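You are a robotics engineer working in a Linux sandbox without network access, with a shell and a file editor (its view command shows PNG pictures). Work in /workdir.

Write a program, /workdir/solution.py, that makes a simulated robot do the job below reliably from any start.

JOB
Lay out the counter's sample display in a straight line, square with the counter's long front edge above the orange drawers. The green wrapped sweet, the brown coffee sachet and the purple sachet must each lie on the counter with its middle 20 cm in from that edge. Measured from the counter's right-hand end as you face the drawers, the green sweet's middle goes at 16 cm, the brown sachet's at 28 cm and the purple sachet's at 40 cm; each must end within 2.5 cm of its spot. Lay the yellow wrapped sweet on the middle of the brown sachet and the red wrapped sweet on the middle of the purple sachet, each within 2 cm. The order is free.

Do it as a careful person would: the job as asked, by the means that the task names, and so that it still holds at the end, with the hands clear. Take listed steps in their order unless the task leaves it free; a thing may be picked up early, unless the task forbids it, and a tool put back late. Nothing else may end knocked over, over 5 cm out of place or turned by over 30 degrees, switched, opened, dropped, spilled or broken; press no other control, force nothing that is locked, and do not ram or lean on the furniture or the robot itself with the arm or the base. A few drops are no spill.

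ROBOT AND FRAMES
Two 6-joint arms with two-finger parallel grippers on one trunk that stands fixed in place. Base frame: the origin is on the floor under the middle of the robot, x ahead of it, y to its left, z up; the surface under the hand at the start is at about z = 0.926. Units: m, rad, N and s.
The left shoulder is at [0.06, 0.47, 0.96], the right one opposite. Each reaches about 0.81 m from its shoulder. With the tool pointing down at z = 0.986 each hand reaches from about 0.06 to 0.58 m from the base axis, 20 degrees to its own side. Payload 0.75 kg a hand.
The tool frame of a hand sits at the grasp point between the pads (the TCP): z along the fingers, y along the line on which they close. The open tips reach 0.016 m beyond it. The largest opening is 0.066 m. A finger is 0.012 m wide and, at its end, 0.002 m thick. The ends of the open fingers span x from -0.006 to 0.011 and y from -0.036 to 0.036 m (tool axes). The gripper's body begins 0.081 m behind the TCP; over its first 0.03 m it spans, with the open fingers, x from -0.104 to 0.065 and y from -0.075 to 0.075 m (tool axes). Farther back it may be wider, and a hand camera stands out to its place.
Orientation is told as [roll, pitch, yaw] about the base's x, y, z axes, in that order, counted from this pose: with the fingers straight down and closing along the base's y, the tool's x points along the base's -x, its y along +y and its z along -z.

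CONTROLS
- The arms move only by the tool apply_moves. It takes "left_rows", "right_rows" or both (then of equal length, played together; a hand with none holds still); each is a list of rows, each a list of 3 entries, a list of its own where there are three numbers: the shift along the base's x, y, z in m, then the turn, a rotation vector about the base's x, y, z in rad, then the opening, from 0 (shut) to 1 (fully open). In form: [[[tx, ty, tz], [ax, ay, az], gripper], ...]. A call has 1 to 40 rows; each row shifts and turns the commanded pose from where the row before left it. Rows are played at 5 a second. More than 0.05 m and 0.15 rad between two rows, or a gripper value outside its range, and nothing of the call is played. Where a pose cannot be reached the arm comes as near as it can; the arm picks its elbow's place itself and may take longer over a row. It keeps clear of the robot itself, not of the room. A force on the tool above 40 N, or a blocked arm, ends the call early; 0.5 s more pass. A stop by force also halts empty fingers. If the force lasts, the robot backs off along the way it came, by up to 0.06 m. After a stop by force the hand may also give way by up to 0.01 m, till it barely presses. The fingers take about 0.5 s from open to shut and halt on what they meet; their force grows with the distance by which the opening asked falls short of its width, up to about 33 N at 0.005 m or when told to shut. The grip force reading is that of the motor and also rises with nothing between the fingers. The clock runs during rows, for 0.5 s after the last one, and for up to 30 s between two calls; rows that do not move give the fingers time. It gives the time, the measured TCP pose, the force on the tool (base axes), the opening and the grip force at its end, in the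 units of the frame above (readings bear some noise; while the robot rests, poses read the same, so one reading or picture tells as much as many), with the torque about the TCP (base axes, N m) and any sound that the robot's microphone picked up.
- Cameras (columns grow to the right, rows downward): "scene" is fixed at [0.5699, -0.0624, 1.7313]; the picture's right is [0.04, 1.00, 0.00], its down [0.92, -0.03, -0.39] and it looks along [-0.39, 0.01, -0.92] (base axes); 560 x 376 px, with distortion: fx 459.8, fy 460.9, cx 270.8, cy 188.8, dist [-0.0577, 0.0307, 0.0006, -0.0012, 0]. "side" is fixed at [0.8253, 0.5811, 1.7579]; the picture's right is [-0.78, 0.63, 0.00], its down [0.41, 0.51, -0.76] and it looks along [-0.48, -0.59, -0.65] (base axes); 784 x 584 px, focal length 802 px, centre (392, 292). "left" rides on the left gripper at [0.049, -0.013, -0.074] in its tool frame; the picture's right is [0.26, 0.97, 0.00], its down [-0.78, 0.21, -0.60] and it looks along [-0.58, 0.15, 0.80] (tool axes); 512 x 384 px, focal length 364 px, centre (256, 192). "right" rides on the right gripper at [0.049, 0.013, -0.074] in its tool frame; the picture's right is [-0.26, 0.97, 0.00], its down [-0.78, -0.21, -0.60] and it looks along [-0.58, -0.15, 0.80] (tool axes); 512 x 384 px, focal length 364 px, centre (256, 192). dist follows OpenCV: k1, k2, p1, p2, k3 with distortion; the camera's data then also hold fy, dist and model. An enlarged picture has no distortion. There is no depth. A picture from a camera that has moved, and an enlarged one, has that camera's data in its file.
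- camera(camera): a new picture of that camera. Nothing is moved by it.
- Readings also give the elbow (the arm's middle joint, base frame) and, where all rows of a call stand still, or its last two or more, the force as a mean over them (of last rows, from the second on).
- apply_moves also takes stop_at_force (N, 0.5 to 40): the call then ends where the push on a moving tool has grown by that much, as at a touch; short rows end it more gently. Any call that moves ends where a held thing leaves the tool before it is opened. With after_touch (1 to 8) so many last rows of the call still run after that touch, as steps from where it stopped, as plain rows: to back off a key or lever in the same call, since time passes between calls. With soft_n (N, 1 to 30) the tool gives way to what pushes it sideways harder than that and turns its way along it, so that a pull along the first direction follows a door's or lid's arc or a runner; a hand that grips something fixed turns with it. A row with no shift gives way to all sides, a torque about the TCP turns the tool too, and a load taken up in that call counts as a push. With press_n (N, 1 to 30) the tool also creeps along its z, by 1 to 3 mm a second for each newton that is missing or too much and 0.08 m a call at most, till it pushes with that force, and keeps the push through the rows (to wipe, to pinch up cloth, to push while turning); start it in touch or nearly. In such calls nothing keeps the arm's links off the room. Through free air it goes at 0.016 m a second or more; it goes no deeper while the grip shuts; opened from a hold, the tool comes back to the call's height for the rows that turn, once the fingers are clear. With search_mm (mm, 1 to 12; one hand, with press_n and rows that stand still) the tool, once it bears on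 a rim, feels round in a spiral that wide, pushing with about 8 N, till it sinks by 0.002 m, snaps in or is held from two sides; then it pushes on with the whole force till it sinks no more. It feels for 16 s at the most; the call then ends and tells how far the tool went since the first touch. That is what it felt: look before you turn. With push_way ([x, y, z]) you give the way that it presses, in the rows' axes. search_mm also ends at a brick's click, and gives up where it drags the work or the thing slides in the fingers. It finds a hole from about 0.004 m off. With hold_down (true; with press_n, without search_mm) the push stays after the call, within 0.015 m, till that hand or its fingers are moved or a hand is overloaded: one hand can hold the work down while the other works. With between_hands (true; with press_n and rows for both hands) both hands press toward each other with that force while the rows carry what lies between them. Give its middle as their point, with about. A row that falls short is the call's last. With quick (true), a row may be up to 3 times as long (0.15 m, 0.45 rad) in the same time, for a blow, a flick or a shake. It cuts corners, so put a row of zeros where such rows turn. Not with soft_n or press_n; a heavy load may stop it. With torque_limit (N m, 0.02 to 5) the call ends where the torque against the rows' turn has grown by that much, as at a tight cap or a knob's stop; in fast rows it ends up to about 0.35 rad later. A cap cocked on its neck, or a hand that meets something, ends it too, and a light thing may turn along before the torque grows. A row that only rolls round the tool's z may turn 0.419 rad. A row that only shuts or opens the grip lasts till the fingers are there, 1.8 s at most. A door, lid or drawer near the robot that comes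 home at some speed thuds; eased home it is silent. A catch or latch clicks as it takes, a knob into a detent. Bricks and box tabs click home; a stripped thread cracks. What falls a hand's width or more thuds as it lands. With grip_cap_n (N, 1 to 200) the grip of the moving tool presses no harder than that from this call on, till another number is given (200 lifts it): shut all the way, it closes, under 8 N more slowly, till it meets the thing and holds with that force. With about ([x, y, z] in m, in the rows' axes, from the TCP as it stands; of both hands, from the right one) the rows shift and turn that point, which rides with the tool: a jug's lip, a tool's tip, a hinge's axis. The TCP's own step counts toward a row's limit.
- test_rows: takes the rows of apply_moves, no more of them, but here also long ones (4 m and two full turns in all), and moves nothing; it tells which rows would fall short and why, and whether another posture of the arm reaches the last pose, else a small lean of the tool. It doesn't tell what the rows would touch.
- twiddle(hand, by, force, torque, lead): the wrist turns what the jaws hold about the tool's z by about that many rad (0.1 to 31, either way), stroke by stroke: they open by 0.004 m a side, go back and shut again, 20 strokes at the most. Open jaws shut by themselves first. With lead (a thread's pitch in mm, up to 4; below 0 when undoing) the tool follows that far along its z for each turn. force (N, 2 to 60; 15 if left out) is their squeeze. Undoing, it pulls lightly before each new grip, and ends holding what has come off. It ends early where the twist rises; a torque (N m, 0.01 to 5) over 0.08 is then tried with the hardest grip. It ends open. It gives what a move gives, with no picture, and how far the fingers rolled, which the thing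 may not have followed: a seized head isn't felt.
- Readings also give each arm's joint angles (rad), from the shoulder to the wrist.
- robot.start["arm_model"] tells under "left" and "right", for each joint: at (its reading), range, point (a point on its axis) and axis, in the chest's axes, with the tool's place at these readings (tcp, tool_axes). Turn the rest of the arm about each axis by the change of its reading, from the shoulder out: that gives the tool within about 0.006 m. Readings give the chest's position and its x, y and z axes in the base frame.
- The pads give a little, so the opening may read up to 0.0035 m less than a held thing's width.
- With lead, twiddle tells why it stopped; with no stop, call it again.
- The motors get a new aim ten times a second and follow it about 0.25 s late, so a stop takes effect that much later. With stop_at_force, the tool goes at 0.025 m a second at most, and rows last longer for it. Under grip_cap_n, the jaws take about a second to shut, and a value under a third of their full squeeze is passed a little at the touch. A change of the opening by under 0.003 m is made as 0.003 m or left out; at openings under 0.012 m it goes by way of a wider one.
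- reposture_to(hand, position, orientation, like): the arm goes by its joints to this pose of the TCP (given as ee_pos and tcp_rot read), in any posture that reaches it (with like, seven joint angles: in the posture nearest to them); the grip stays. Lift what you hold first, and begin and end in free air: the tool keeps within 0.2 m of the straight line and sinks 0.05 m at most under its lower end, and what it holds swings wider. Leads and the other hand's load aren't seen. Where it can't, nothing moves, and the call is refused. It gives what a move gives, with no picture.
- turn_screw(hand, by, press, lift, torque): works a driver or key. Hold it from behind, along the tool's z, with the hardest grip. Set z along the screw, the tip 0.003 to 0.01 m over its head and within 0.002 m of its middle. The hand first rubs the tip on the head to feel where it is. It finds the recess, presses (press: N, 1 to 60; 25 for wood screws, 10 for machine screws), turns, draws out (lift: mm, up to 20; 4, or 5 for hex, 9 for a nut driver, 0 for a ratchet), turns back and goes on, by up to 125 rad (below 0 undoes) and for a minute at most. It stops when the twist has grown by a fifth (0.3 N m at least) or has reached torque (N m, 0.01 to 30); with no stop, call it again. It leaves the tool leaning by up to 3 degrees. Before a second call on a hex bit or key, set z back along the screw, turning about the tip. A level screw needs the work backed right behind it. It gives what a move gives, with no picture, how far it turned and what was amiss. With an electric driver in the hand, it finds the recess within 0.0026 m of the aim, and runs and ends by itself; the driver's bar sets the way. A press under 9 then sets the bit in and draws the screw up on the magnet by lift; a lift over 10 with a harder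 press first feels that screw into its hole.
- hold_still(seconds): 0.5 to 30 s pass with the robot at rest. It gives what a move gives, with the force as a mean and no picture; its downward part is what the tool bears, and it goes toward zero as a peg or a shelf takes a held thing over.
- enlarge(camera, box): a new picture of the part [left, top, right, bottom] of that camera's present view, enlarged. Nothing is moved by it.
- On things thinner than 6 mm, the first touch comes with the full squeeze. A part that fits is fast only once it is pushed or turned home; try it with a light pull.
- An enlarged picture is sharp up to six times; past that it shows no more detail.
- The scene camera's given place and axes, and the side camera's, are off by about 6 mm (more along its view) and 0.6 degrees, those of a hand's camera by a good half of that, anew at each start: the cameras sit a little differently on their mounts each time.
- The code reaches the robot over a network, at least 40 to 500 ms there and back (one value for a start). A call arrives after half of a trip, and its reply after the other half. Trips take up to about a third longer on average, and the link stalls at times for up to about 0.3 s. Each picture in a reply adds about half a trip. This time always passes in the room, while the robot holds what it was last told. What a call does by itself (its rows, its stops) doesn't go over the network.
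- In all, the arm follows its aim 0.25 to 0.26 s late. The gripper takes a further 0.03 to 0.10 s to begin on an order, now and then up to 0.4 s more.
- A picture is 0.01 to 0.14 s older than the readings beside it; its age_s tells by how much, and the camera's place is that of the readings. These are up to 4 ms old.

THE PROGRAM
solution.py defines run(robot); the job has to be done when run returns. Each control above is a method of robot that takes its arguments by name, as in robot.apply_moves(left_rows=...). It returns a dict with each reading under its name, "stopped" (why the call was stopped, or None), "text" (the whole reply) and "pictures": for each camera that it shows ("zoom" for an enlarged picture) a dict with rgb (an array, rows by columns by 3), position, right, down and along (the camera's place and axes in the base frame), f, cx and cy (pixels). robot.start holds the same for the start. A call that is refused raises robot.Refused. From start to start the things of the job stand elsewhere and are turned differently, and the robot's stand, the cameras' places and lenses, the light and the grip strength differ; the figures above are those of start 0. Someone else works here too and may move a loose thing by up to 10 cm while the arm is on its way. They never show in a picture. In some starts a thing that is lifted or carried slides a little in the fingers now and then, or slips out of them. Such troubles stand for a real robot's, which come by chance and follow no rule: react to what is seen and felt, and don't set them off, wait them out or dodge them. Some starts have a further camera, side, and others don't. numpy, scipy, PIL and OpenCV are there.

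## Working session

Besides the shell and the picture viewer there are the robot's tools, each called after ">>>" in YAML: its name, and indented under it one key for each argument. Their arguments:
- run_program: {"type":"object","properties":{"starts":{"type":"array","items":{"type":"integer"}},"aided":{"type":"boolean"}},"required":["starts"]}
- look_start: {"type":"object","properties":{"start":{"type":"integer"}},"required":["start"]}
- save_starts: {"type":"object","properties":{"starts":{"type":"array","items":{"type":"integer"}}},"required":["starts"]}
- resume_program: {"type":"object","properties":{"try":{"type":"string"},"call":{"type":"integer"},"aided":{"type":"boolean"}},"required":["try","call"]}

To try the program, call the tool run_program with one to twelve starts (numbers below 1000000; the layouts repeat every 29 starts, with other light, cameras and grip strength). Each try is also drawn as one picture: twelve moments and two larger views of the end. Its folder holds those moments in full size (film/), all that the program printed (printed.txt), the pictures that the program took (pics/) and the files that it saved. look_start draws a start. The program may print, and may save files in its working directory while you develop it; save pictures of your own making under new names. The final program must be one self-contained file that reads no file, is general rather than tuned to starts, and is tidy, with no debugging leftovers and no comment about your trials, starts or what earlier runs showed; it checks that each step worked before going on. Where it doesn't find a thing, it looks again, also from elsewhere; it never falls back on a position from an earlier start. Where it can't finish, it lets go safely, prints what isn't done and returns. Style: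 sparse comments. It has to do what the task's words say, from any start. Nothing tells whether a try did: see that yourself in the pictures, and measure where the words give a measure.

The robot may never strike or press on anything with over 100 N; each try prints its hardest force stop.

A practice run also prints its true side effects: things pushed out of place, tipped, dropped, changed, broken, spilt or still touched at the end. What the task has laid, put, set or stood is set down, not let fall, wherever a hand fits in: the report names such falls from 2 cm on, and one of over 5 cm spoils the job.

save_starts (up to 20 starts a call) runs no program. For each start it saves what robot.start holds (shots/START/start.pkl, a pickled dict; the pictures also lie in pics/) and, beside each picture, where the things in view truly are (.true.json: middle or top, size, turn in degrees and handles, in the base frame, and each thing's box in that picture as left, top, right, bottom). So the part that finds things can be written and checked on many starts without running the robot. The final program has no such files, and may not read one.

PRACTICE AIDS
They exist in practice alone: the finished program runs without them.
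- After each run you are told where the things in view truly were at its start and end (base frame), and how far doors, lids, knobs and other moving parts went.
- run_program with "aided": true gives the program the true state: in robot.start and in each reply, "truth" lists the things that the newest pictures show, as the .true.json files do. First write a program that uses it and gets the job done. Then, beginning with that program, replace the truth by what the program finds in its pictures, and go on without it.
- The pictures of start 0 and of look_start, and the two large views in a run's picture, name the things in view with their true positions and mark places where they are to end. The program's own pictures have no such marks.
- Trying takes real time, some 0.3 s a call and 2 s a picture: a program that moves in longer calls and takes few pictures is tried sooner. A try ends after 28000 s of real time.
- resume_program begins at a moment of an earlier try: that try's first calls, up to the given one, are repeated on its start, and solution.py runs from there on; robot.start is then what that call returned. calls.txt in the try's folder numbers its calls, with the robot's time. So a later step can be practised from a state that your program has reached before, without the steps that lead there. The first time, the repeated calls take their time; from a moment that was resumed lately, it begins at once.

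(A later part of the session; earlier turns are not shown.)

```bash
cd /workdir; cmp main.py solution.py && echo same; wc -l solution.py; ls; ls dev
```

```text
same
1051 solution.py
dev
main.py
out
pics
runs
shots
solution.py
start0
base.py
cache.py
camerr.py
camfit.py
cold.py
d1.py
d2.py
d3.py
d4.py
d5.py
d6.py
d7.py
d8.py
dbg.py
dead.py
edge.py
edge2.py
ev.py
exp_play.py
f1.txt
f2.txt
fitf.py
fs.py
jm.py
jm2.py
kin.py
lg.py
main_before_flat.py
main_keep.py
main_v1.py
main_v2.py
mine.py
mkflat.py
mont.py
mos.py
offl.py
ortho.py
reg.py
replay.py
rp2.py
sb.py
scen.py
side.py
sm.py
stats.py
tab.py
tips.py
```

```bash
cd /workdir; sed -n 1,520p solution.py
```

```text
"""Lays out the sample display on the counter.

The scene camera gives a top view of the counter: its corner, the five things and a map of
the stone's speckle. Matching a hand camera's picture to that map tells where the fingers
truly are. One thing is moved at a time, and the counter is looked over after each move.
"""
import itertools
from collections import namedtuple

import cv2
import numpy as np
from scipy.ndimage import map_coordinates
from scipy.optimize import least_squares, minimize
from scipy.spatial.transform import Rotation

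TOP = 0.926
EDGE_ROUNDING = 0.003
SLAB_THICKNESS = 0.04
CELL = 0.001
MAP_ORIGIN = np.array([0.08, -0.62])
MAP_SHAPE = (620, 1240)

UP = np.array([0.0, 0.0, 1.0])
FINGERS_DOWN = np.diag([-1.0, 1.0, -1.0])
FULL_OPENING = 0.066
STILL = (np.zeros(3), np.zeros(3))
PINCH = np.array([0.003, 0.0, 0.012])
TIP_CORNERS = np.array(list(itertools.product((-0.003, 0.009), (-0.5, 0.5), (0.016,))))
BODY_CORNERS = np.array(list(itertools.product((-0.104, -0.02, 0.07), (-0.075, 0.0, 0.075), (-0.075,))))
CLUTTER_HEIGHT = 0.088

# A soft joint sags and sticks by an angle that grows with the lever of the hand's weight.
SAG_PER_LEVER = 0.05
PLAY_PER_LEVER = 0.03
PLAY_UNLOADED = np.array([0.002, 0.006, 0.002, 0.0005, 0.004, 0.004, 0.002])

Shape = namedtuple("Shape", "length width height opening grip_force tip_height")
SACHET = Shape(0.088, 0.056, 0.009, 0.066, 5.0, 0.0022)
SWEET = Shape(0.075, 0.026, 0.013, 0.042, 4.0, 0.003)

Thing = namedtuple("Thing", "name shape hues saturation from_end base")
BROWN = Thing("brown sachet", SACHET, (2, 38), 0.25, 0.28, None)
PURPLE = Thing("purple sachet", SACHET, (240, 295), 0.28, 0.40, None)
GREEN = Thing("green sweet", SWEET, (112, 160), 0.50, 0.16, None)
RED = Thing("red sweet", SWEET, (-22, 9), 0.48, None, PURPLE)
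YELLOW = Thing("yellow sweet", SWEET, (33, 60), 0.55, None, BROWN)
THINGS = (BROWN, PURPLE, GREEN, RED, YELLOW)
FROM_FRONT = 0.20
MOST_TRIES = 10

Plan = namedtuple("Plan", "cost arm pick_yaw lean roll goal")


class Setback(Exception):
    """A step did not work; the counter has to be looked over again."""


# Geometry

def turn(rotvec):
    return Rotation.from_rotvec(rotvec).as_matrix()


def turn_between(start, end):
    return Rotation.from_matrix(end @ start.T).as_rotvec()


def heading(yaw):
    return np.array([np.cos(yaw), np.sin(yaw)])


def axis_angle(angle):
    return (angle + np.pi / 2) % np.pi - np.pi / 2


def tool_axes(yaw, lean=0.0, roll=0.0):
    return turn([0, 0, yaw]) @ turn([roll, 0, 0]) @ turn([0, -lean, 0]) @ FINGERS_DOWN


def tip_depth(axes, opening):
    """How far the lowest corner of the fingertips lies below the TCP."""
    return -(TIP_CORNERS * [1, opening, 1] @ axes[2]).min()


def pinch_position(xy, tip_height, axes, opening=0.0):
    """TCP position that puts the pinch over xy, with the lowest tip that far above the counter."""
    return np.r_[xy[:2] - (axes @ PINCH)[:2], TOP + tip_height + tip_depth(axes, opening)]


def overlap(pose_a, size_a, pose_b, size_b):
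    boxes = [((1000 * p[0], 1000 * p[1]), (1000 * s[0], 1000 * s[1]), np.degrees(p[2]))
             for p, s in ((pose_a, size_a), (pose_b, size_b))]
    return cv2.rotatedRectangleIntersection(*boxes)[0] != cv2.INTERSECT_NONE


def finger_outline(side, opening, length):
    """Outline of a finger near its end in tool axes, as a hand's camera sees it."""
    y = opening / 2
    return np.array([[0.0082 + 0.21 * length, side * (y + 0.0023 + 0.39 * length), 0.016 - length],
                     [0.0082, side * (y + 0.0023), 0.016],
                     [0.0082, side * y, 0.016],
                     [-0.002, side * y, 0.016],
                     [-0.002 - 0.15 * length, side * y, 0.016 - length]])


# Pictures

def blur(image, sigma):
    return cv2.GaussianBlur(image.astype(np.float32), (0, 0), sigma)


def shrink(mask, size):
    return cv2.erode(mask.astype(np.uint8), np.ones((size, size), np.uint8)) > 0


def grow(mask, size):
    return cv2.dilate(mask.astype(np.uint8), np.ones((size, size), np.uint8)) > 0


def sample(image, cells):
    return map_coordinates(image, np.moveaxis(cells, -1, 0), order=1)


class Window:
    """A rectangle of map cells; rows run along x, columns along y."""

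    def __init__(self, middle=None, half=None):
        low, high = np.zeros(2, int), np.array(MAP_SHAPE)
        if middle is not None:
            low = np.clip((middle[:2] - half - MAP_ORIGIN) / CELL, 0, high - 64).astype(int)
            high = np.clip((middle[:2] + half - MAP_ORIGIN) / CELL, low + 64, high).astype(int)
        self.low = low
        self.origin = MAP_ORIGIN + CELL * low
        self.xy = self.origin + CELL * np.moveaxis(np.indices(high - low), 0, -1)

    def cells(self, xy):
        return (xy - self.origin) / CELL

    def points(self, z):
        return np.dstack([self.xy, np.full(self.xy.shape[:2], z)])


class View:
    """A picture with its camera; clear marks the pixels that no finger hides."""

    def __init__(self, picture):
        self.f = picture["f"]
        self.centre = np.array([picture["cx"], picture["cy"]]) - 0.5
        self.position = np.array(picture["position"], float)
        self.axes = np.array([picture["right"], picture["down"], picture["along"]], float)
        self.rgb = np.asarray(picture["rgb"], np.float32)
        if picture.get("dist") is not None:
            cx, cy = self.centre
            lens = np.array([[self.f, 0, cx], [0, picture.get("fy", self.f), cy], [0, 0, 1]])
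            ideal = np.array([[self.f, 0, cx], [0, self.f, cy], [0, 0, 1]])
            self.rgb = cv2.undistort(self.rgb, lens, np.array(picture["dist"], float), None, ideal)
        self.clear = np.ones(self.rgb.shape[:2], np.float32)

    def pixels(self, points):
        local = (points - self.position) @ self.axes.T
        return self.centre + self.f * local[..., :2] / np.maximum(local[..., 2:], 1e-3)

    def ground(self, pixels, z=TOP):
        rays = self.axes[2] + ((pixels - self.centre) / self.f) @ self.axes[:2]
        return self.position + rays * (z - self.position[2]) / np.minimum(rays[..., 2:], -0.05)

    def from_above(self, window, z=TOP):
        """The picture laid onto a level plane, and which cells of it are seen."""
        points = window.points(z)
        pixels = self.pixels(points).astype(np.float32)
        rgb = cv2.remap(blur(self.rgb, 0.6), pixels, None, cv2.INTER_LINEAR)
        seen = cv2.remap(self.clear, pixels, None, cv2.INTER_LINEAR) > 0.99
        rays = points - self.position
        return rgb, seen & (np.hypot(rays[..., 0], rays[..., 1]) < -2.4 * rays[..., 2])


def is_stone(rgb):
    smooth = blur(rgb, 1.2)
    high, low = smooth.max(2), smooth.min(2)
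    return (high - low < 0.3 * high + 6) & (high < 200)


def speckle(rgb, usable):
    weight = usable.astype(np.float32)

    def local_mean(image, sigma):
        return blur(image * weight, sigma) / (blur(weight, sigma) + 1e-4)

    grey = np.log(rgb.mean(2) + 10)
    detail = (local_mean(grey, 0.8) - local_mean(grey, 5)) * weight
    return (detail / np.sqrt(local_mean(detail ** 2, 6) + 1e-5)).clip(-2.5, 2.5)


def balanced_hsv(rgb, usable):
    """Hue, saturation and value with the counter's stone as grey of value 1."""
    stone = usable & is_stone(rgb)
    grey = np.median(rgb[stone], 0) + 1 if stone.sum() > 500 else np.full(3, 45.0)
    return cv2.cvtColor((rgb / grey).astype(np.float32), cv2.COLOR_RGB2HSV)


def likeness(hsv, thing):
    low, high = thing.hues
    off_hue = np.abs((hsv[..., 0] - (low + high) / 2 + 180) % 360 - 180)
    return ((((high - low) / 2 - off_hue) / 4 + 0.5).clip(0, 1)
            * ((hsv[..., 1] - thing.saturation) / 0.16 + 0.5).clip(0, 1)
            * ((hsv[..., 2] - 0.55) / 0.4).clip(0, 1)).astype(np.float32)


def beyond_outline(shape, along, across):
    """How far points lie outside a thing's coloured outline."""
    along, across = np.abs(along), np.abs(across)
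    if shape is SACHET:
        return np.maximum(along - 0.0402, across - 0.0286 - 0.9 * along ** 2)
    body = (np.hypot(along / 0.018, across / 0.0135) - 1) * 0.0145
    twists = np.maximum(along - 0.037, across - 0.002 - 0.25 * (along - 0.02).clip(0))
    return np.minimum(body, twists)


def stencil(beyond):
    """1 on a band inside the outline and -1 on one outside; the middle may be printed on or covered."""
    return ((-0.010 < beyond) & (beyond < 0)).astype(np.float32) - ((0 <= beyond) & (beyond < 0.007))


def fit_outline(shape, colour, seen, window):
    """Pose (x, y, yaw of the long axis) of the outline that fits the colour best, or None."""
    evidence = (colour - 0.15) * seen
    coarse = blur(evidence, 1.5)[::2, ::2]
    u, v = 2 * CELL * (np.indices((61, 61)) - 30)
    best, pose = -np.inf, None
    for yaw in np.radians(np.arange(-90, 90, 10)):
        c, s = heading(yaw)
        kernel = stencil(beyond_outline(shape, c * u + s * v, c * v - s * u))
        score = cv2.filter2D(coarse, -1, kernel, borderType=cv2.BORDER_CONSTANT)
        i, j = np.unravel_index(score.argmax(), score.shape)
        if score[i, j] > best:
            best, pose = score[i, j], np.r_[window.xy[2 * i, 2 * j], yaw]

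    u, v = CELL * (np.indices((100, 80)).reshape(2, -1) - [[49.5], [39.5]])
    beyond = beyond_outline(shape, u, v)
    u, v, beyond = np.array([u, v, beyond])[:, stencil(beyond) != 0]

    def under(image, pose):
        c, s = heading(pose[2])
        return sample(image, window.cells(pose[:2] + np.c_[c * u - s * v, s * u + c * v]))

    fine, sign = blur(evidence, 1.0), stencil(beyond)
    simplex = pose + np.r_[np.zeros((1, 3)), np.diag([0.002, 0.002, 0.08])]
    pose = minimize(lambda p: -under(fine, p) @ sign, pose, method="Nelder-Mead",
                    options={"initial_simplex": simplex, "xatol": 2e-4, "fatol": 0.5}).x
    visible, shown = under(seen.astype(np.float32), pose) > 0.5, under(colour, pose)
    inside, around = beyond < -0.001, beyond > 0.003
    if visible[inside].mean() < 0.4 or visible[around].mean() < 0.2:
        return None
    if shown[visible & inside].mean() - shown[visible & around].mean() < 0.45:
        return None
    return np.r_[pose[:2], axis_angle(pose[2])]


def match_patches(reference, image, usable, window, half, reach):
    """Places in the image, where their speckle lies in the reference, and how well it fits."""
    margin = half + reach
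    reference = np.pad(reference, margin)
    image = np.pad(image, half)
    cover = cv2.blur(usable.astype(np.float32), (2 * half + 1,) * 2, borderType=cv2.BORDER_CONSTANT)
    found = []
    for i, j in 10 * np.argwhere(cover[::10, ::10] > 0.55):
        row, column = window.low + (i, j)
        score = cv2.matchTemplate(reference[row:row + 2 * margin + 1, column:column + 2 * margin + 1],
                                  image[i:i + 2 * half + 1, j:j + 2 * half + 1], cv2.TM_CCORR)
        a, b = np.unravel_index(score.argmax(), score.shape)
        if min(a, b) > 0 and max(a, b) < 2 * reach:
            peaks = np.array([score[a - 1:a + 2, b], score[a, b - 1:b + 2]])
            shift = np.array([a, b]) - reach + (peaks @ [1, 0, -1]) / (2 * (peaks @ [1, -2, 1]) - 1e-6)
            found.append([*window.xy[i, j], *(window.xy[i, j] + CELL * shift), score[a, b] / (2 * half + 1) ** 2])
    found = np.array(found).reshape(-1, 5)
    return found[:, :2], found[:, 2:4], found[:, 4]


# The counter

def enlarged_tiles(robot, camera, rows, columns):
    whole = View(robot.start["pictures"][camera])
    size = whole.rgb.shape[1::-1]
    xs, ys = np.linspace(0.17, 0.63, rows + 1), np.linspace(-0.48, 0.52, columns + 1)
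    views = []
    for i, j in itertools.product(range(rows), range(columns)):
        corners = itertools.product(xs[i:i + 2] + [-0.015, 0.015], ys[j:j + 2] + [-0.015, 0.015], [TOP])
        pixels = whole.pixels(np.array(list(corners)))
        low, high = pixels.min(0).clip(0, size), pixels.max(0).clip(0, size)
        if (high - low).min() > 20:
            reply = robot.enlarge(camera=camera, box=[int(v) for v in (*low, *high)])
            views.append(View(reply["pictures"]["zoom"]))
    return views


def blend(layers, masks):
    weight = sum(mask.astype(np.float32) for mask in masks)
    return sum(layer * mask for layer, mask in zip(layers, masks)) / np.maximum(weight, 1), weight > 0


def overhang(camera, yaw, offset):
    """How far the slab's outline lies outside an edge, seen from a camera that may look onto the slab's side."""
    slant = (offset - camera[:2] @ heading(yaw)) / (camera[2] - TOP)
    return max(SLAB_THICKNESS * slant, -EDGE_ROUNDING)


def find_corner(tops, window, camera):
    """The counter's front right corner and the yaw of the way in from its front edge, or None."""
    masks = [shrink(seen, 9) for _, seen in tops]
    slopes = [np.array([np.gradient(blur(np.log(rgb[..., c] + 12), 1.3)) for c in range(3)]) for rgb, _ in tops]
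    slope, seen = blend(slopes, masks)
    seen = seen.astype(np.float32)

    def lines(yaw, inward, sideways):
        u, v = np.meshgrid(inward, sideways, indexing="ij")
        c, s = heading(yaw)
        return window.cells(np.dstack([c * u - s * v, s * u + c * v]))

    # The right-hand end: a long step from the bright floor to the dark stone.
    darkening = (-slope[:, 1].mean(0)).clip(0, 0.2)
    sideways, yaws = np.arange(-0.52, -0.08, CELL), np.radians(np.arange(-15, 15.1, 0.25))
    votes = np.array([sample(darkening, lines(yaw, np.arange(0.26, 0.56, 0.004), sideways)).mean(0) for yaw in yaws])
    k, j = np.unravel_index(blur(votes, 1.0).argmax(), votes.shape)
    if votes[k, j] < 0.04:
        return None
    end_yaw, end = yaws[k], sideways[j]

    # The front edge: the innermost line that runs on for most of the way from that end.
    inward, yaws = np.arange(0.14, 0.42, CELL), end_yaw + np.radians(np.arange(-2, 2.1, 0.2))
    support = []
    for yaw in yaws:
        cells = lines(yaw, inward, end + 0.02 + 0.002 * np.arange(16 * 20))
        step = np.array([sample(slope[c, 0], cells).reshape(-1, 16, 20).mean(2) for c in range(3)])
        step = np.abs(step).max(0) + 2 * np.abs(step[0] - step[2])
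        whole = sample(seen, cells).reshape(-1, 16, 20).min(2) > 0.5
        support.append([np.percentile(s[w], 35) if w.sum() >= 6 else 0.0 for s, w in zip(step, whole)])
    support = np.array(support)
    best = support.max(0)
    clear = support > max(3.5 * np.median(best[-80:]), 0.12 * best.max())
    if not clear.any():
        return None
    last = np.flatnonzero(clear.any(0))[-1]
    band = slice(max(last - 14, 0), last + 1)
    k = ((support * clear)[:, band] ** 3).sum(1).argmax()
    last = np.flatnonzero(clear[k])[-1]
    first = max(last - 5 - int(max(overhang(camera, yaws[k], inward[last]), 0) / CELL), 0)
    edges = ((yaws[k], inward[first + support[k, first:last + 1].argmax()]), (end_yaw + np.pi / 2, end))
    offsets = [offset + overhang(camera, yaw, offset) for yaw, offset in edges]
    return np.linalg.solve([heading(yaw) for yaw, _ in edges], offsets), yaws[k]


class Counter:
    """The counter's corner, its speckle and what else stands on it."""

    def __init__(self, views):
        self.window = Window()
        tops = [view.from_above(self.window) for view in views]
        corner = find_corner(tops, self.window, views[0].position) if tops else None
        if corner is None:
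            raise Setback("the counter's edges were not found")
        self.corner, self.yaw = corner
        self.axes = np.array([heading(self.yaw), heading(self.yaw + np.pi / 2)])
        surface = self.depth(self.window.xy) > 0.006
        stone = [shrink(seen & surface & is_stone(rgb), 7) for rgb, seen in tops]
        self.speckle, _ = blend([speckle(rgb, usable) for (rgb, _), usable in zip(tops, stone)], stone)
        colours = [balanced_hsv(rgb, seen & surface) for rgb, seen in tops]
        odd = [(c[..., 2] > 3) | ((c[..., 1] > 0.4) & (c[..., 2] > 1.5)) for c in colours]
        self.taken = shrink((blend(odd, [seen for _, seen in tops])[0] > 0.4) & surface, 3)
        self.clutter = np.zeros_like(self.taken)

    def depth(self, xy):
        """How far points lie inside the counter's edges."""
        return ((xy - self.corner) @ self.axes.T).min(-1)

    def spot(self, from_front, from_end):
        return np.r_[self.corner + np.array([from_front, from_end]) @ self.axes, self.yaw]

    def note_clutter(self, poses):
        clutter = self.taken.copy()
        for thing, pose in poses.items():
            clutter &= np.linalg.norm(self.window.xy - pose[:2], axis=2) > thing.shape.length / 2 + 0.015
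        self.clutter = grow(clutter, 21)

    def cluttered(self, points):
        cells = self.window.cells(points[..., :2]).clip(0, np.array(MAP_SHAPE) - 1).astype(int)
        return self.clutter[cells[..., 0], cells[..., 1]]

    def brushed(self, position, axes):
        """Whether the gripper's body would come among the other things on the counter."""
        body = position + BODY_CORNERS @ axes.T
        return self.cluttered(body[body[:, 2] < TOP + CLUTTER_HEIGHT]).any()

    def find(self, views, things, window=None, floor=0.0):
        """Poses of those of the things that the views show, lying that far above the counter."""
        window = window or self.window
        tops = [view.from_above(window, TOP + floor + 0.006) for view in views]
        depth = self.depth(window.xy)
        far_back = (window.xy - self.corner) @ self.axes[0] > 0.29
        near = (depth > -0.025) & ~(far_back & self.cluttered(window.xy))
        surface = depth > 0
        colours = [balanced_hsv(rgb, seen & surface) for rgb, seen in tops]
        poses = {}
        for thing in things:
            colour, seen = blend([likeness(hsv, thing) for hsv in colours], [seen for _, seen in tops])
            pose = fit_outline(thing.shape, colour * near, seen, window)
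            if pose is not None and self.depth(pose[:2]) > 0:
                poses[thing] = pose
        return poses


# The arms

class Arm:
    """One arm. Poses are in the map's frame; error is the true pose less the one that is read."""

    def __init__(self, robot, side):
        self.robot, self.side = robot, side
        self.outward = 1 if side == "left" else -1
        start = robot.start
        model = start["arm_model"][side]
        chest, chest_axes = np.array(start["chest position"]), np.array(start["chest axes"])
        self.zero = np.array(model["at"])
        self.limits = np.array(model["range"]).T
        self.pivots = chest + np.array(model["point"]) @ chest_axes
        self.hinges = np.array(model["axis"]) @ chest_axes
        self.tcp = chest + np.array(model["tcp"]) @ chest_axes
        self.tool = (np.array(model["tool_axes"]) @ chest_axes).T
        self.shoulder, elbow, wrist = self.pivots[[1, 3, 5]]
        self.reach = np.linalg.norm(elbow - self.shoulder) + np.linalg.norm(wrist - elbow)
        self.tool_length = np.linalg.norm(self.tcp - wrist)
        self.sightings = []
        self.seen_error, self.seen_jacobian = np.zeros(6), np.zeros((6, 7))
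        self.joint_errors = np.zeros(7)
        self.take_readings(start)
        view = View(start["pictures"][side])
        self.nominal_mount = (view.position - self.read_position) @ self.read_axes
        self.mount = self.nominal_mount
        self.mount_axes = view.axes @ self.read_axes
        self.slack = np.zeros(7)
        self.opening = FULL_OPENING
        self.load = None

    def take_readings(self, reply):
        self.read_position = np.array(reply[self.side + "_ee_pos"])
        self.read_axes = Rotation.from_euler("xyz", reply[self.side + "_tcp_rot"]).as_matrix() @ FINGERS_DOWN
        self.joints = np.array(reply[self.side + "_joint angles"])
        self.width = reply[self.side + "_gripper_width"]
        self.error = self.error_at(self.joints)

    def error_at(self, joints):
        """The error that was last seen, carried over to these joint angles."""
        return self.seen_error + (self.forward(joints)[2] - self.seen_jacobian) @ self.joint_errors

    def note_error(self, error):
        """Fits the errors of the joints' readings, beside a fixed shift of the map, to all errors seen."""
        self.error = self.seen_error = error
        self.seen_jacobian = self.forward(self.joints)[2]
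        noise, spread = np.repeat([0.001, 0.005], 3), np.repeat([0.04, 0.006, 0.01], [7, 3, 3])
        self.sightings.append(np.c_[np.c_[self.seen_jacobian, np.eye(6)] * spread, error] / noise[:, None])
        causes, errors = np.hsplit(np.vstack(self.sightings), [13])
        self.joint_errors = (spread * np.linalg.solve(causes.T @ causes + np.eye(13), causes.T @ errors[:, 0]))[:7]

    @property
    def position(self):
        return self.read_position + self.error[:3]

    @property
    def axes(self):
        return turn(self.error[3:]) @ self.read_axes

    @property
    def tip_height(self):
        return self.position[2] - tip_depth(self.axes, self.width) - TOP

    def forward(self, joints):
        rotation, shift, lines = np.eye(3), np.zeros(3), []
        steps = turn(self.hinges * (joints - self.zero)[:, None])
        for pivot, hinge, step in zip(self.pivots, self.hinges, steps):
            lines.append((rotation @ pivot + shift, rotation @ hinge))
            rotation, shift = rotation @ step, shift + rotation @ (pivot - step @ pivot)
        position = rotation @ self.tcp + shift
        pivots, hinges = np.array(lines).swapaxes(0, 1)
        return position, rotation @ self.tool, np.c_[np.cross(hinges, position - pivots), hinges].T

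    def inverse(self, position, axes, joints):
        for _ in range(30):
            now, now_axes, jacobian = self.forward(joints)
            miss = np.r_[position - now, turn_between(now_axes, axes)]
            if np.abs(miss).max() < 2e-5:
                return joints
            step = jacobian.T @ np.linalg.solve(jacobian @ jacobian.T + 1e-5 * np.eye(6), miss)
            joints = joints + step.clip(-0.2, 0.2)
        raise Setback(f"a pose is beyond the {self.side} arm's reach")

    def stretch(self, position, axes):
        """How near a pose comes to the arm's full reach, as a share of it."""
        wrist = position - self.seen_error[:3] - self.tool_length * turn(-self.seen_error[3:]) @ axes[:, 2]
        return np.linalg.norm(wrist - self.shoulder) / self.reach

    def joint_margin(self, position, axes):
        """How far the joints stay from their limits at a pose."""
        try:
            joints = self.inverse(position - self.error[:3], turn(-self.error[3:]) @ axes, self.joints)
        except Setback:
            return -np.inf
        low, high = self.limits
        return np.minimum(joints - low, high - joints)[high > low].min()

    def within_reach(self, position, axes):
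        """The position as it is read, drawn in level toward the shoulder if it lies too far out."""
        out = position - self.tool_length * axes[:, 2] - self.shoulder
        room = np.sqrt(max((0.99 * self.reach) ** 2 - out[2] ** 2, 0.0))
        return position - np.r_[out[:2], 0.0] * max(1 - room / np.linalg.norm(out[:2]), 0.0)

    def play_rows(self, rows, **options):
        grip = float(self.opening / FULL_OPENING)
        rows = [[shift.tolist(), rotvec.tolist(), grip] for shift, rotvec in rows]
        for first in range(0, len(rows), 40):
            reply = self.robot.apply_moves(**{self.side + "_rows": rows[first:first + 40]}, **options)
            self.take_readings(reply)
```

```bash
cd /workdir; sed -n 520,1100p solution.py
```

```text
            self.take_readings(reply)
            if reply["stopped"]:
                self.slack = np.zeros(7)
                raise Setback(reply["stopped"])

    def lag(self, joints):
        """Each joint's sag, and half the width of the band in which it sticks."""
        lever = self.forward(joints)[2][2]
        return SAG_PER_LEVER * lever, PLAY_UNLOADED + PLAY_PER_LEVER * np.abs(lever)

    def follow(self, path, relax=False):
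        """Goes through these joint angles; slack is where each joint's aim stands in its band."""
        rows, joints, slack = [], self.joints, self.slack
        sag, play = self.lag(joints)
        last = self.forward(joints + sag + slack * play)
        for aim in path:
            sag, play = self.lag(aim)
            slack = np.zeros(7) if relax else (slack + 10 * (aim - joints) / play).clip(-1, 1)
            joints, pose = aim, self.forward(aim + sag + slack * play)
            shift, rotvec = pose[0] - last[0], turn_between(last[1], pose[1])
            parts = int(max(np.linalg.norm(shift) / 0.048, np.linalg.norm(rotvec) / 0.145)) + 1
            rows += [(shift / parts, rotvec / parts)] * parts
            last = pose
        self.play_rows(rows + [STILL])
        self.slack = (slack + (joints - self.joints) / play).clip(-1, 1)

    def move(self, position, axes=None, step=0.03):
        """Goes in a straight line; the turn about the vertical never passes through the back."""
        shift = position - self.position
        start, start_axes, _ = self.forward(self.joints)
        now = self.axes
        axes = now if axes is None else axes
        yaw = np.arctan2(-axes[0, 1], axes[1, 1]) - np.arctan2(-now[0, 1], now[1, 1])
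        tilt = turn_between(now, turn(-yaw * UP) @ axes)
        count = int(max(np.linalg.norm(shift) / step, (abs(yaw) + np.linalg.norm(tilt)) / (4 * step))) + 1
        start, start_axes = start + self.error[:3], turn(self.error[3:]) @ start_axes
        path = [self.joints]
        for share in np.arange(1, count + 1) / count:
            error = self.error_at(path[-1])
            next_axes = turn(-error[3:]) @ turn(share * yaw * UP) @ turn(share * tilt) @ start_axes
            next_position = self.within_reach(start + share * shift - error[:3], next_axes)
            path.append(self.inverse(next_position, next_axes, path[-1]))
        self.follow(path[1:])

    def settle(self, position, axes, tolerance, step=0.01):
        for _ in range(5):
            miss = position - self.position
            if np.abs(miss).max() < tolerance and np.linalg.norm(turn_between(self.axes, axes)) < 0.025:
                return
            self.move(position, axes, step)

    def lower(self, position, axes):
        """Comes down in shrinking steps, until it is there or something bears the hand."""
        stalls = 0
        for _ in range(9):
            gap = self.position[2] - position[2]
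            if gap < 0.0015 or stalls == 2:
                break
            self.move(position + UP * (0.35 * gap if gap > 0.006 else 0.2 * gap), axes, 0.006)
            stalls = stalls + 1 if self.position[2] - position[2] > 0.85 * gap else 0
        return self.position[2] - position[2]

    def rise(self, tip_height, step=0.012):
        for _ in range(3):
            if self.tip_height < tip_height - 0.004:
                self.move(self.position + UP * (tip_height - self.tip_height), step=step)

    def set_grip(self, opening, **options):
        """Opens or shuts the fingers, with the joints relaxed so that the hand does not creep."""
        self.follow([self.joints], relax=True)
        self.opening = opening
        for _ in range(4):
            before = self.width
            self.play_rows([STILL] * 3, **options)
            if abs(self.width - before) < 0.0007 or abs(self.width - opening) < 0.002:
                return

    def rest(self):
        position = np.array([0.24, 0.56 * self.outward, TOP + 0.19])
        if np.linalg.norm(self.position - position) > 0.05:
            self.rise(0.07)
            self.opening = FULL_OPENING
            self.move(position, tool_axes(0.0), 0.04)

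    def picture(self):
        return View(self.robot.camera(camera=self.side)["pictures"][self.side])

    def calibrate_mount(self):
        """Finds the camera's true place on the hand from the open fingertips against the floor."""
        for yaw in (2.2, 1.7):
            self.move(np.array([0.10, 0.76 * self.outward, TOP + 0.21]), tool_axes(yaw * self.outward), 0.04)
            mount, contrast = fit_mount(self.picture(), self.nominal_mount, self.mount_axes, self.width)
            if contrast > 0.25:
                self.mount = mount
                return

    def look(self, counter):
        """Takes a picture and corrects the pose by it; tells also whether the map was recognised."""
        view = self.picture()
        axes = view.axes.T @ self.mount_axes
        position = view.position - axes @ self.nominal_mount
        view.position, view.axes = self.mount, self.mount_axes
        for side in (-1, 1):
            outline = finger_outline(side, self.width, 0.06)
            corners = view.pixels(np.r_[outline, outline[[0, -1]] + [0, 0.03 * side, 0]])
            cv2.fillConvexPoly(view.clear, cv2.convexHull(corners.astype(np.int32)), 0)
        view.clear = shrink(view.clear, 7).astype(np.float32)

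        def place(error):
            true_axes = turn(error[3:]) @ axes
            view.position, view.axes = position + error[:3] + true_axes @ self.mount, self.mount_axes @ true_axes.T
            return view

        error = register(place, counter, self.error, bool(self.sightings))
        if error is not None:
            self.note_error(error)
        return place(self.error), error is not None


def fit_mount(view, nominal, mount_axes, opening):
    """Camera position in tool axes that lays the fingers' outlines on their silhouettes."""
    view.position, view.axes = nominal, mount_axes
    points, normals = [], []
    for side in (-1, 1):
        outline = finger_outline(side, opening, 0.018)
        for k, count in enumerate((16, 3, 12, 16)):
            points.append(outline[k] + (np.arange(count)[:, None] + 0.5) / count * (outline[k + 1] - outline[k]))
            du, dv = np.diff(view.pixels(outline[k:k + 2]), axis=0)[0]
            normals.append(np.tile(side * np.array([-dv, du]) / np.hypot(du, dv), (count, 1)))
    points, normals = np.concatenate(points), np.concatenate(normals)
    brightness = view.rgb.max(2) / np.percentile(view.rgb.max(2), 75)
    shift, contrast = np.zeros(3), 0.0
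    for span, count, sigma in ((0.012, 25, 2.5), (0.0015, 13, 1.0)):
        image = blur(brightness, sigma)
        shifts = shift + np.array(list(itertools.product(np.linspace(-span, span, count), repeat=3)))
        pixels = view.pixels(points - shifts[:, None])
        scores = (sample(image, (pixels + 1.5 * sigma * normals)[..., ::-1])
                  - sample(image, (pixels - 1.5 * sigma * normals)[..., ::-1])).mean(1)
        shift, contrast = shifts[scores.argmax()], scores.max()
    return nominal + shift, contrast


def register(place, counter, expected, trusted):
    """The pose error with which a hand camera's speckle fits the map, or None. Looks near the expected one first."""
    narrow, wide = np.repeat([[0.004, 0.02], [0.012, 0.06]], 3, axis=1)
    attempts = [(expected, 0.0, narrow, 16), (expected, 0.0, wide, 55)] * trusted
    attempts += [(np.zeros(6), yaw, wide, 55) for yaw in (0.0, 0.07, -0.07)]
    for prior, yaw, spread, reach in attempts:
        error = prior + [0, 0, 0, 0, 0, yaw]
        view = place(error)
        window = Window(view.ground(view.centre * [1, 0.9]), 0.17)
        for stage, (half, reach) in enumerate(((20, reach), (16, 8), (14, 4))):
            view = place(error)
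            rgb, seen = view.from_above(window)
            usable = shrink(seen & is_stone(rgb) & (counter.depth(window.xy) > 0), 5)
            here, there, score = match_patches(counter.speckle, speckle(rgb, usable), usable, window, half, reach)
            keep = score > 0.12
            if stage == 0 and len(here) >= 10:
                inliers = cv2.estimateAffine2D(here / CELL, there / CELL, ransacReprojThreshold=2.0, maxIters=5000)[1]
                keep = inliers[:, 0] > 0
            if keep.sum() < 10:
                break
            pixels = view.pixels(np.c_[here[keep], np.full(keep.sum(), TOP)])
            fit = least_squares(lambda e: np.r_[(place(e).ground(pixels)[:, :2] - there[keep]).ravel() / CELL,
                                                (e - prior) / spread], error, loss="cauchy", x_scale=0.01)
            error = fit.x
        else:
            close = np.hypot(*fit.fun[:-6].reshape(-1, 2).T) < 0.8
            if close.sum() >= max(14, 0.5 * len(here)) and np.abs((error - prior) / spread).max() < 5:
                return error
    return None


# The job

def cheapest(plans):
    return min(filter(None, plans), key=lambda plan: plan.cost, default=None)


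def hand_yaws(yaw):
    """The ways in which a hand can face along an axis."""
    return [way for way in yaw + np.pi * np.arange(-1, 2) if abs(way) < 1.8]


def finger_room(shape):
    return shape.length + 0.02, shape.opening + 0.03


def finger_track(shape):
    return 0.022, shape.opening + 0.016


class Job:
    def __init__(self, robot):
        self.robot = robot
        self.arms = [Arm(robot, "right"), Arm(robot, "left")]
        self.camera = None
        self.counter = None
        self.poses = {}
        self.doubted = {}
        self.approaches = []
        self.tries = dict.fromkeys(THINGS, 0)
        self.moves = dict.fromkeys(THINGS, 0)

    def prepare(self):
        """Gets the arms out of the way and maps the counter with the first camera that can."""
        for arm in self.arms:
            arm.rest()
            arm.calibrate_mount()
        for self.camera, rows in (("scene", 2), ("scene", 3), ("side", 2)):
            if self.camera in self.robot.start["pictures"]:
                views = enlarged_tiles(self.robot, self.camera, rows, 4)
                try:
                    self.counter = Counter(views)
                except Setback:
                    continue
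                self.poses = self.counter.find(views, THINGS)
                self.counter.note_clutter(self.poses)
                return
        raise Setback("the counter's edges were not found")

    def missing(self):
        return [thing for thing in THINGS if thing not in self.poses]

    def survey(self):
        """Looks the counter over, then with the hands' cameras for whatever is still missing."""
        for arm in self.arms:
            arm.rest()
        self.poses = self.counter.find(enlarged_tiles(self.robot, self.camera, 1, 3), THINGS)
        for arm in self.arms:
            for y, yaw in ((0.36, 0.0), (0.2, 0.0), (0.12, -0.9), (0.3, 1.3)):
                if self.missing():
                    arm.move(np.array([0.26, y * arm.outward, TOP + 0.17]), tool_axes(yaw * arm.outward), 0.04)
                    self.poses.update(self.counter.find([arm.look(self.counter)[0]], self.missing()))
            arm.rest()

    def goal(self, thing):
        if thing.base is None:
            return self.counter.spot(FROM_FRONT, thing.from_end)
        return self.poses.get(thing.base)

    def touching(self, thing, pose, size):
        return [other for other, place in self.poses.items()
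                if other is not thing and overlap(pose, size, place, other.shape[:2])]

    def floor(self, thing, pose):
        """Height above the counter of what a thing at this pose lies on."""
        under = self.touching(thing, pose, (0.01, 0.01))
        return SACHET.height if thing.shape is SWEET and any(other.shape is SACHET for other in under) else 0.0

    def in_place(self, thing, strict=True):
        goal, pose = self.goal(thing), self.poses.get(thing)
        if goal is None or pose is None:
            return False
        miss = np.linalg.norm(pose[:2] - goal[:2])
        strict = strict and self.moves[thing] < 5 and self.tries[thing] < MOST_TRIES
        if thing.base is not None:
            return miss < (0.009 if strict else 0.016)
        covered = any(other.base is thing for other in self.touching(thing, pose, (0.02, 0.02)))
        if strict and not covered:
            return miss < 0.011 and abs(axis_angle(pose[2] - goal[2])) < 0.25
        return miss < (0.016 if strict else 0.019)

    def pose_cost(self, arm, xy, yaw, lean, roll):
        axes = tool_axes(yaw, lean, roll)
        position = pinch_position(xy, 0.0, axes)
        stretch = arm.stretch(position + 0.03 * UP, axes)
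        if stretch > 0.985:
            return np.inf
        brushes = self.counter.brushed(position, axes)
        blind = self.counter.depth(xy[:2] + 0.12 * heading(yaw)) < 0
        twisted = abs(np.arctan2(xy[1] - arm.shoulder[1], xy[0] - arm.shoulder[0]) - yaw) > 2.75
        strain = (max(stretch - 0.9, 0) / 0.05) ** 2 + 150 * max(stretch - 0.95, 0)
        return strain + lean + 6 * abs(roll) + 20 * brushes + blind + 2 * twisted

    def pick_cost(self, arm, xy, yaw, lean):
        """An approach that has been made at this place before costs more, so that a retry differs."""
        repeats = sum(used is arm and (np.abs(approach - [*xy[:2], yaw, lean]) < [0.01, 0.01, 0.5, 0.05]).all()
                      for used, approach in self.approaches)
        return self.pose_cost(arm, xy, yaw, lean, 0.0) + 0.6 * repeats

    def plan(self, thing, pose, goal):
        """The easiest way for one arm to take a thing from the pose to the goal, or None."""
        put_yaws = hand_yaws(goal[2]) + (hand_yaws(goal[2] + np.pi / 2) if self.floor(thing, goal) else [])
        plans = []
        for arm, lean in itertools.product(self.arms, np.radians([0, 10, 18, 25, 31])):
            pick, pick_yaw = min((self.pick_cost(arm, pose, yaw, lean), yaw) for yaw in hand_yaws(pose[2]))
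            # A sachet that is laid crosswise faces the way of the hand that takes it on, so it ends upright.
            yaws = [yaw for yaw in put_yaws if thing.shape is SWEET or yaw * arm.outward > -1]
            if np.isfinite(pick) and yaws:
                put, yaw, roll = min((self.pose_cost(arm, goal, yaw, lean, roll), yaw, roll)
                                     for yaw in yaws for roll in np.radians([0, 5, -5, 9, -9]))
                if np.isfinite(put):
                    plans.append(Plan(pick + put, arm, pick_yaw, lean, roll, np.r_[goal[:2], yaw]))
        return cheapest(plans)

    def plan_stopover(self, thing):
        """A move to a free place from which the thing's spot can be reached, costed with that second move."""
        pose = self.poses[thing]
        final = self.counter.spot(FROM_FRONT, (thing.base or thing).from_end)
        spots = [(self.goal(other), other.shape) for other in THINGS if other.base is None]
        plans = []
        grid = itertools.product(np.arange(0.065, 0.16, 0.02), np.arange(0.06, 0.75, 0.025), (0.0, np.pi / 2))
        for from_front, from_end, yaw in grid:
            place = self.counter.spot(from_front, from_end) + [0.0, 0.0, yaw]
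            way = np.linalg.norm(place[:2] - pose[:2])
            if (way < 0.03 or self.occupants(thing, place) or self.counter.cluttered(place)
                    or any(overlap(place, thing.shape[:2], spot, finger_room(shape)) for spot, shape in spots)):
                continue
            first = self.plan(thing, pose, place)
            second = first and self.plan(thing, place, final)
            if second:
                plans.append(first._replace(cost=first.cost + second.cost + way + yaw + 1))
        return cheapest(plans)

    def hindrances(self, thing):
        """Things that lie on this one or where the fingers have to go."""
        pose = self.poses[thing]
        if thing.shape is SWEET and self.floor(thing, pose):
            return []
        near = self.touching(thing, pose, finger_track(thing.shape))
        on_top = self.touching(thing, pose, (0.07, 0.045)) if thing.shape is SACHET else []
        return near + [other for other in on_top if other.shape is SWEET]

    def occupants(self, thing, goal):
        """Things that lie at the goal, or that could no longer be picked up once it is filled."""
        hemmed_in = [other for other, pose in self.poses.items() if other is not thing and not self.in_place(other)
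                     and overlap(pose, finger_track(other.shape), goal, finger_room(thing.shape))]
        return self.touching(thing, goal, finger_room(thing.shape)) + hemmed_in

    def plan_route(self, thing):
        """The move straight to the goal or, where that is awkward, to a stopover."""
        plan = self.plan(thing, self.poses[thing], self.goal(thing))
        if plan is not None and plan.cost <= 2.5:
            return plan
        return cheapest([plan, self.plan_stopover(thing)])

    def next_move(self):
        """The thing to move next and its plan, or None. Hemmed-in things and far reaches come last."""
        options = []
        for thing in THINGS:
            if thing in self.poses and not self.in_place(thing) and (thing.base is None or self.in_place(thing.base)):
                occupants = [other for other in self.occupants(thing, self.goal(thing)) if other is not thing.base]
                options += [(other, True) for other in self.hindrances(thing) + occupants]
                if not occupants:
                    options.append((thing, False))
        options.sort(key=lambda option: (1 + self.tries[option[0]] if self.hindrances(option[0]) else 0, option[1]))
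        awkward = []
        for thing, aside in options:
            if self.tries[thing] < MOST_TRIES:
                plan = self.plan_stopover(thing) if aside else self.plan_route(thing)
                if plan and plan.cost < 5.5:
                    return thing, plan
                awkward += [(thing, plan)] if plan else []
        return min(awkward, key=lambda move: move[1].cost, default=None)

    def sight(self, arm, thing, pose, floor, close):
        """The pose as corrected crosswise by the hand's camera. From close by, glare may hide much of the thing."""
        view, _ = arm.look(self.counter)
        seen = self.counter.find([view], [thing], Window(pose, 0.085), floor).get(thing)
        plausible = close
        if seen is not None:
            axes = np.array([heading(pose[2]), heading(pose[2] + np.pi / 2)])
            along, across = axes @ (seen[:2] - pose[:2])
            yaw = axis_angle(seen[2] - pose[2])
            if abs(along) < 0.013 and abs(across) < 0.015 and abs(yaw) < 0.35:
                return pose + np.r_[across * axes[1], yaw]
            plausible = abs(along) < (0.035 if close else 0.018) and abs(across) < 0.006
        confirmed = thing in self.doubted and np.linalg.norm(self.doubted[thing][:2] - self.poses[thing][:2]) < 0.005
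        if plausible or confirmed:
            return pose
        self.doubted[thing] = self.poses[thing]
        raise Setback(f"the {thing.name} is not where it was")

    def get_bearings(self, arm, position, axes):
        """Recognises the map from over a position or, failing that, from where the camera looks down steeply."""
        steep = [(np.array([0.30, y * arm.outward, TOP + 0.12]), tool_axes(0.0, -0.2)) for y in (0.12, 0.22)]
        for viewpoint in [(position, axes)] + steep:
            if arm.stretch(*viewpoint) < 0.98:
                arm.move(*viewpoint)
                if arm.look(self.counter)[1]:
                    return
        if not arm.sightings:
            raise Setback(f"the {arm.side} hand's camera does not recognise the counter")

    def pick(self, thing, plan):
        """Takes the thing; returns how far the fingertips are above its underside."""
        arm, shape = plan.arm, thing.shape
        pose = np.r_[self.poses[thing][:2], plan.pick_yaw]
        floor = self.floor(thing, pose)
        self.approaches.append((arm, np.r_[pose, plan.lean]))

        def aim(tip_height, back=0.0):
            axes = tool_axes(pose[2], plan.lean)
            return pinch_position(pose[:2] - back * heading(pose[2]), floor + tip_height, axes), axes

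        arm.opening = shape.width + 0.01 if self.hindrances(thing) else shape.opening
        back = 0.03 + 0.08 * plan.lean
        self.get_bearings(arm, *aim(0.06, back))
        if self.pose_cost(arm, plan.goal, plan.goal[2], plan.lean, plan.roll) > plan.cost + 2:
            raise Setback(f"the {arm.side} arm reaches less far than planned")
        arm.settle(*aim(0.04, back / 2), 0.004)
        pose = self.sight(arm, thing, pose, floor, close=False)
        arm.settle(*aim(shape.height + 0.008), 0.004)
        pose = self.sight(arm, thing, pose, floor, close=True)
        for _ in range(4):
            position, axes = aim(shape.height + 0.003)
            arm.move(position, axes, 0.006)
            if abs((position - arm.position) @ axes[:, 1]) < 0.0015:
                break
        if arm.lower(*aim(shape.tip_height)) > 0.003:
            raise Setback(f"the fingers do not get down beside the {thing.name}")
        arm.set_grip(0.0, grip_cap_n=shape.grip_force)
        if shape is SWEET and abs(arm.width - shape.height) < 0.003:
            self.lay_flat(arm, pose, plan.lean, floor)
            raise Setback(f"the {thing.name} stood on its side")
        if not shape.width - 0.010 < arm.width < shape.width + 0.006:
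            raise Setback(f"the fingers did not close on the {thing.name}")
        arm.load = thing
        return max(arm.tip_height - floor, shape.tip_height)

    def lay_flat(self, arm, pose, lean, floor):
        """Tilts a sweet that is held on its narrow side until it lies down, and leaves it there."""
        def aim(roll):
            axes = tool_axes(pose[2], lean, roll)
            position = pinch_position(pose, floor + 0.004, axes, SWEET.width)
            return position + UP * max(TOP + 0.018 - (position + BODY_CORNERS @ axes.T)[:, 2].min(), 0.0), axes

        position, axes = max(map(aim, (0.68, -0.68)),
                             key=lambda tilted: arm.joint_margin(*tilted) - 10 * self.counter.brushed(*tilted))
        arm.rise(floor + 0.02, 0.008)
        arm.move(position + 0.012 * UP, axes, 0.015)
        arm.lower(position, axes)
        arm.set_grip(SWEET.width + 0.004)
        arm.move(arm.position - 0.05 * axes[:, 2], axes, 0.008)

    def check_load(self, arm):
        if arm.width < arm.load.shape.width - 0.012:
            thing, arm.load = arm.load, None
            raise Setback(f"the {thing.name} slipped out")

    def highest_on_way(self, thing, goal):
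        start = self.poses[thing]
        way = goal[:2] - start[:2]
        lane = np.r_[start[:2] + way / 2, np.arctan2(way[1], way[0])]
        passed = self.touching(thing, lane, (np.linalg.norm(way) + 0.11, 0.11))
        return max((other.shape.height + self.floor(other, self.poses[other]) for other in passed), default=0.0)

    def put(self, thing, plan, grip_height):
        """Carries the thing low, so that a slip does no harm, and sets it down."""
        arm, goal = plan.arm, plan.goal
        axes = tool_axes(goal[2], plan.lean, plan.roll)

        def aim(underside):
            return pinch_position(goal, underside + grip_height, axes, thing.shape.width), axes

        floor = self.floor(thing, goal)
        carry_height = self.highest_on_way(thing, goal) + 0.013
        arm.rise(carry_height + grip_height, 0.008)
        self.check_load(arm)
        arm.move(*aim(carry_height), 0.018)
        self.check_load(arm)
        arm.look(self.counter)
        arm.settle(*aim(floor + 0.01), 0.003)
        self.check_load(arm)
        arm.lower(*aim(floor + 0.0005))
        self.let_go(arm)

    def let_go(self, arm):
        thing, arm.load = arm.load, None
        arm.set_grip(thing.shape.opening)
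        arm.rise(0.04, 0.008)

    def withdraw(self, arm):
        """Sets down whatever the hand still holds and lifts it clear."""
        if arm.load is not None and arm.width > arm.load.shape.width - 0.012:
            pinch = np.r_[(arm.position + arm.axes @ PINCH)[:2], 0.0]
            tip_height = self.floor(arm.load, pinch) + arm.load.shape.tip_height
            try:
                arm.lower(arm.position + UP * (tip_height - arm.tip_height), arm.axes)
            except Setback:
                pass
            self.let_go(arm)
        arm.load = None
        if arm.opening == 0.0:
            arm.set_grip(min(arm.width + 0.016, FULL_OPENING))
        arm.rise(0.07)

    def recover(self):
        for arm in self.arms:
            for _ in range(3):
                try:
                    self.withdraw(arm)
                    arm.rest()
                    break
                except (Setback, self.robot.Refused):
                    continue

    def work(self):
        self.prepare()
        fresh, idle = not self.missing(), 0
        for _ in range(40):
            try:
                if not fresh:
                    self.survey()
                fresh = False
                if all(self.in_place(thing) for thing in THINGS):
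                    return
                move = self.next_move()
                if move is None:
                    idle += 1
                    if idle == 2:
                        return
                    continue
                thing, plan = move
                self.tries[thing] += 1
                self.put(thing, plan, self.pick(thing, plan))
                self.moves[thing] += 1
            except (Setback, self.robot.Refused) as setback:
                print("Looking again:", setback)
                self.recover()


def run(robot):
    job = Job(robot)
    try:
        job.work()
    except Exception as trouble:
        print("Stopped:", trouble)
    job.recover()
    left = [thing.name for thing in THINGS if job.counter is None or not job.in_place(thing, strict=False)]
    print("Not done: " + ", ".join(left) if left else "The display is laid out.")
```

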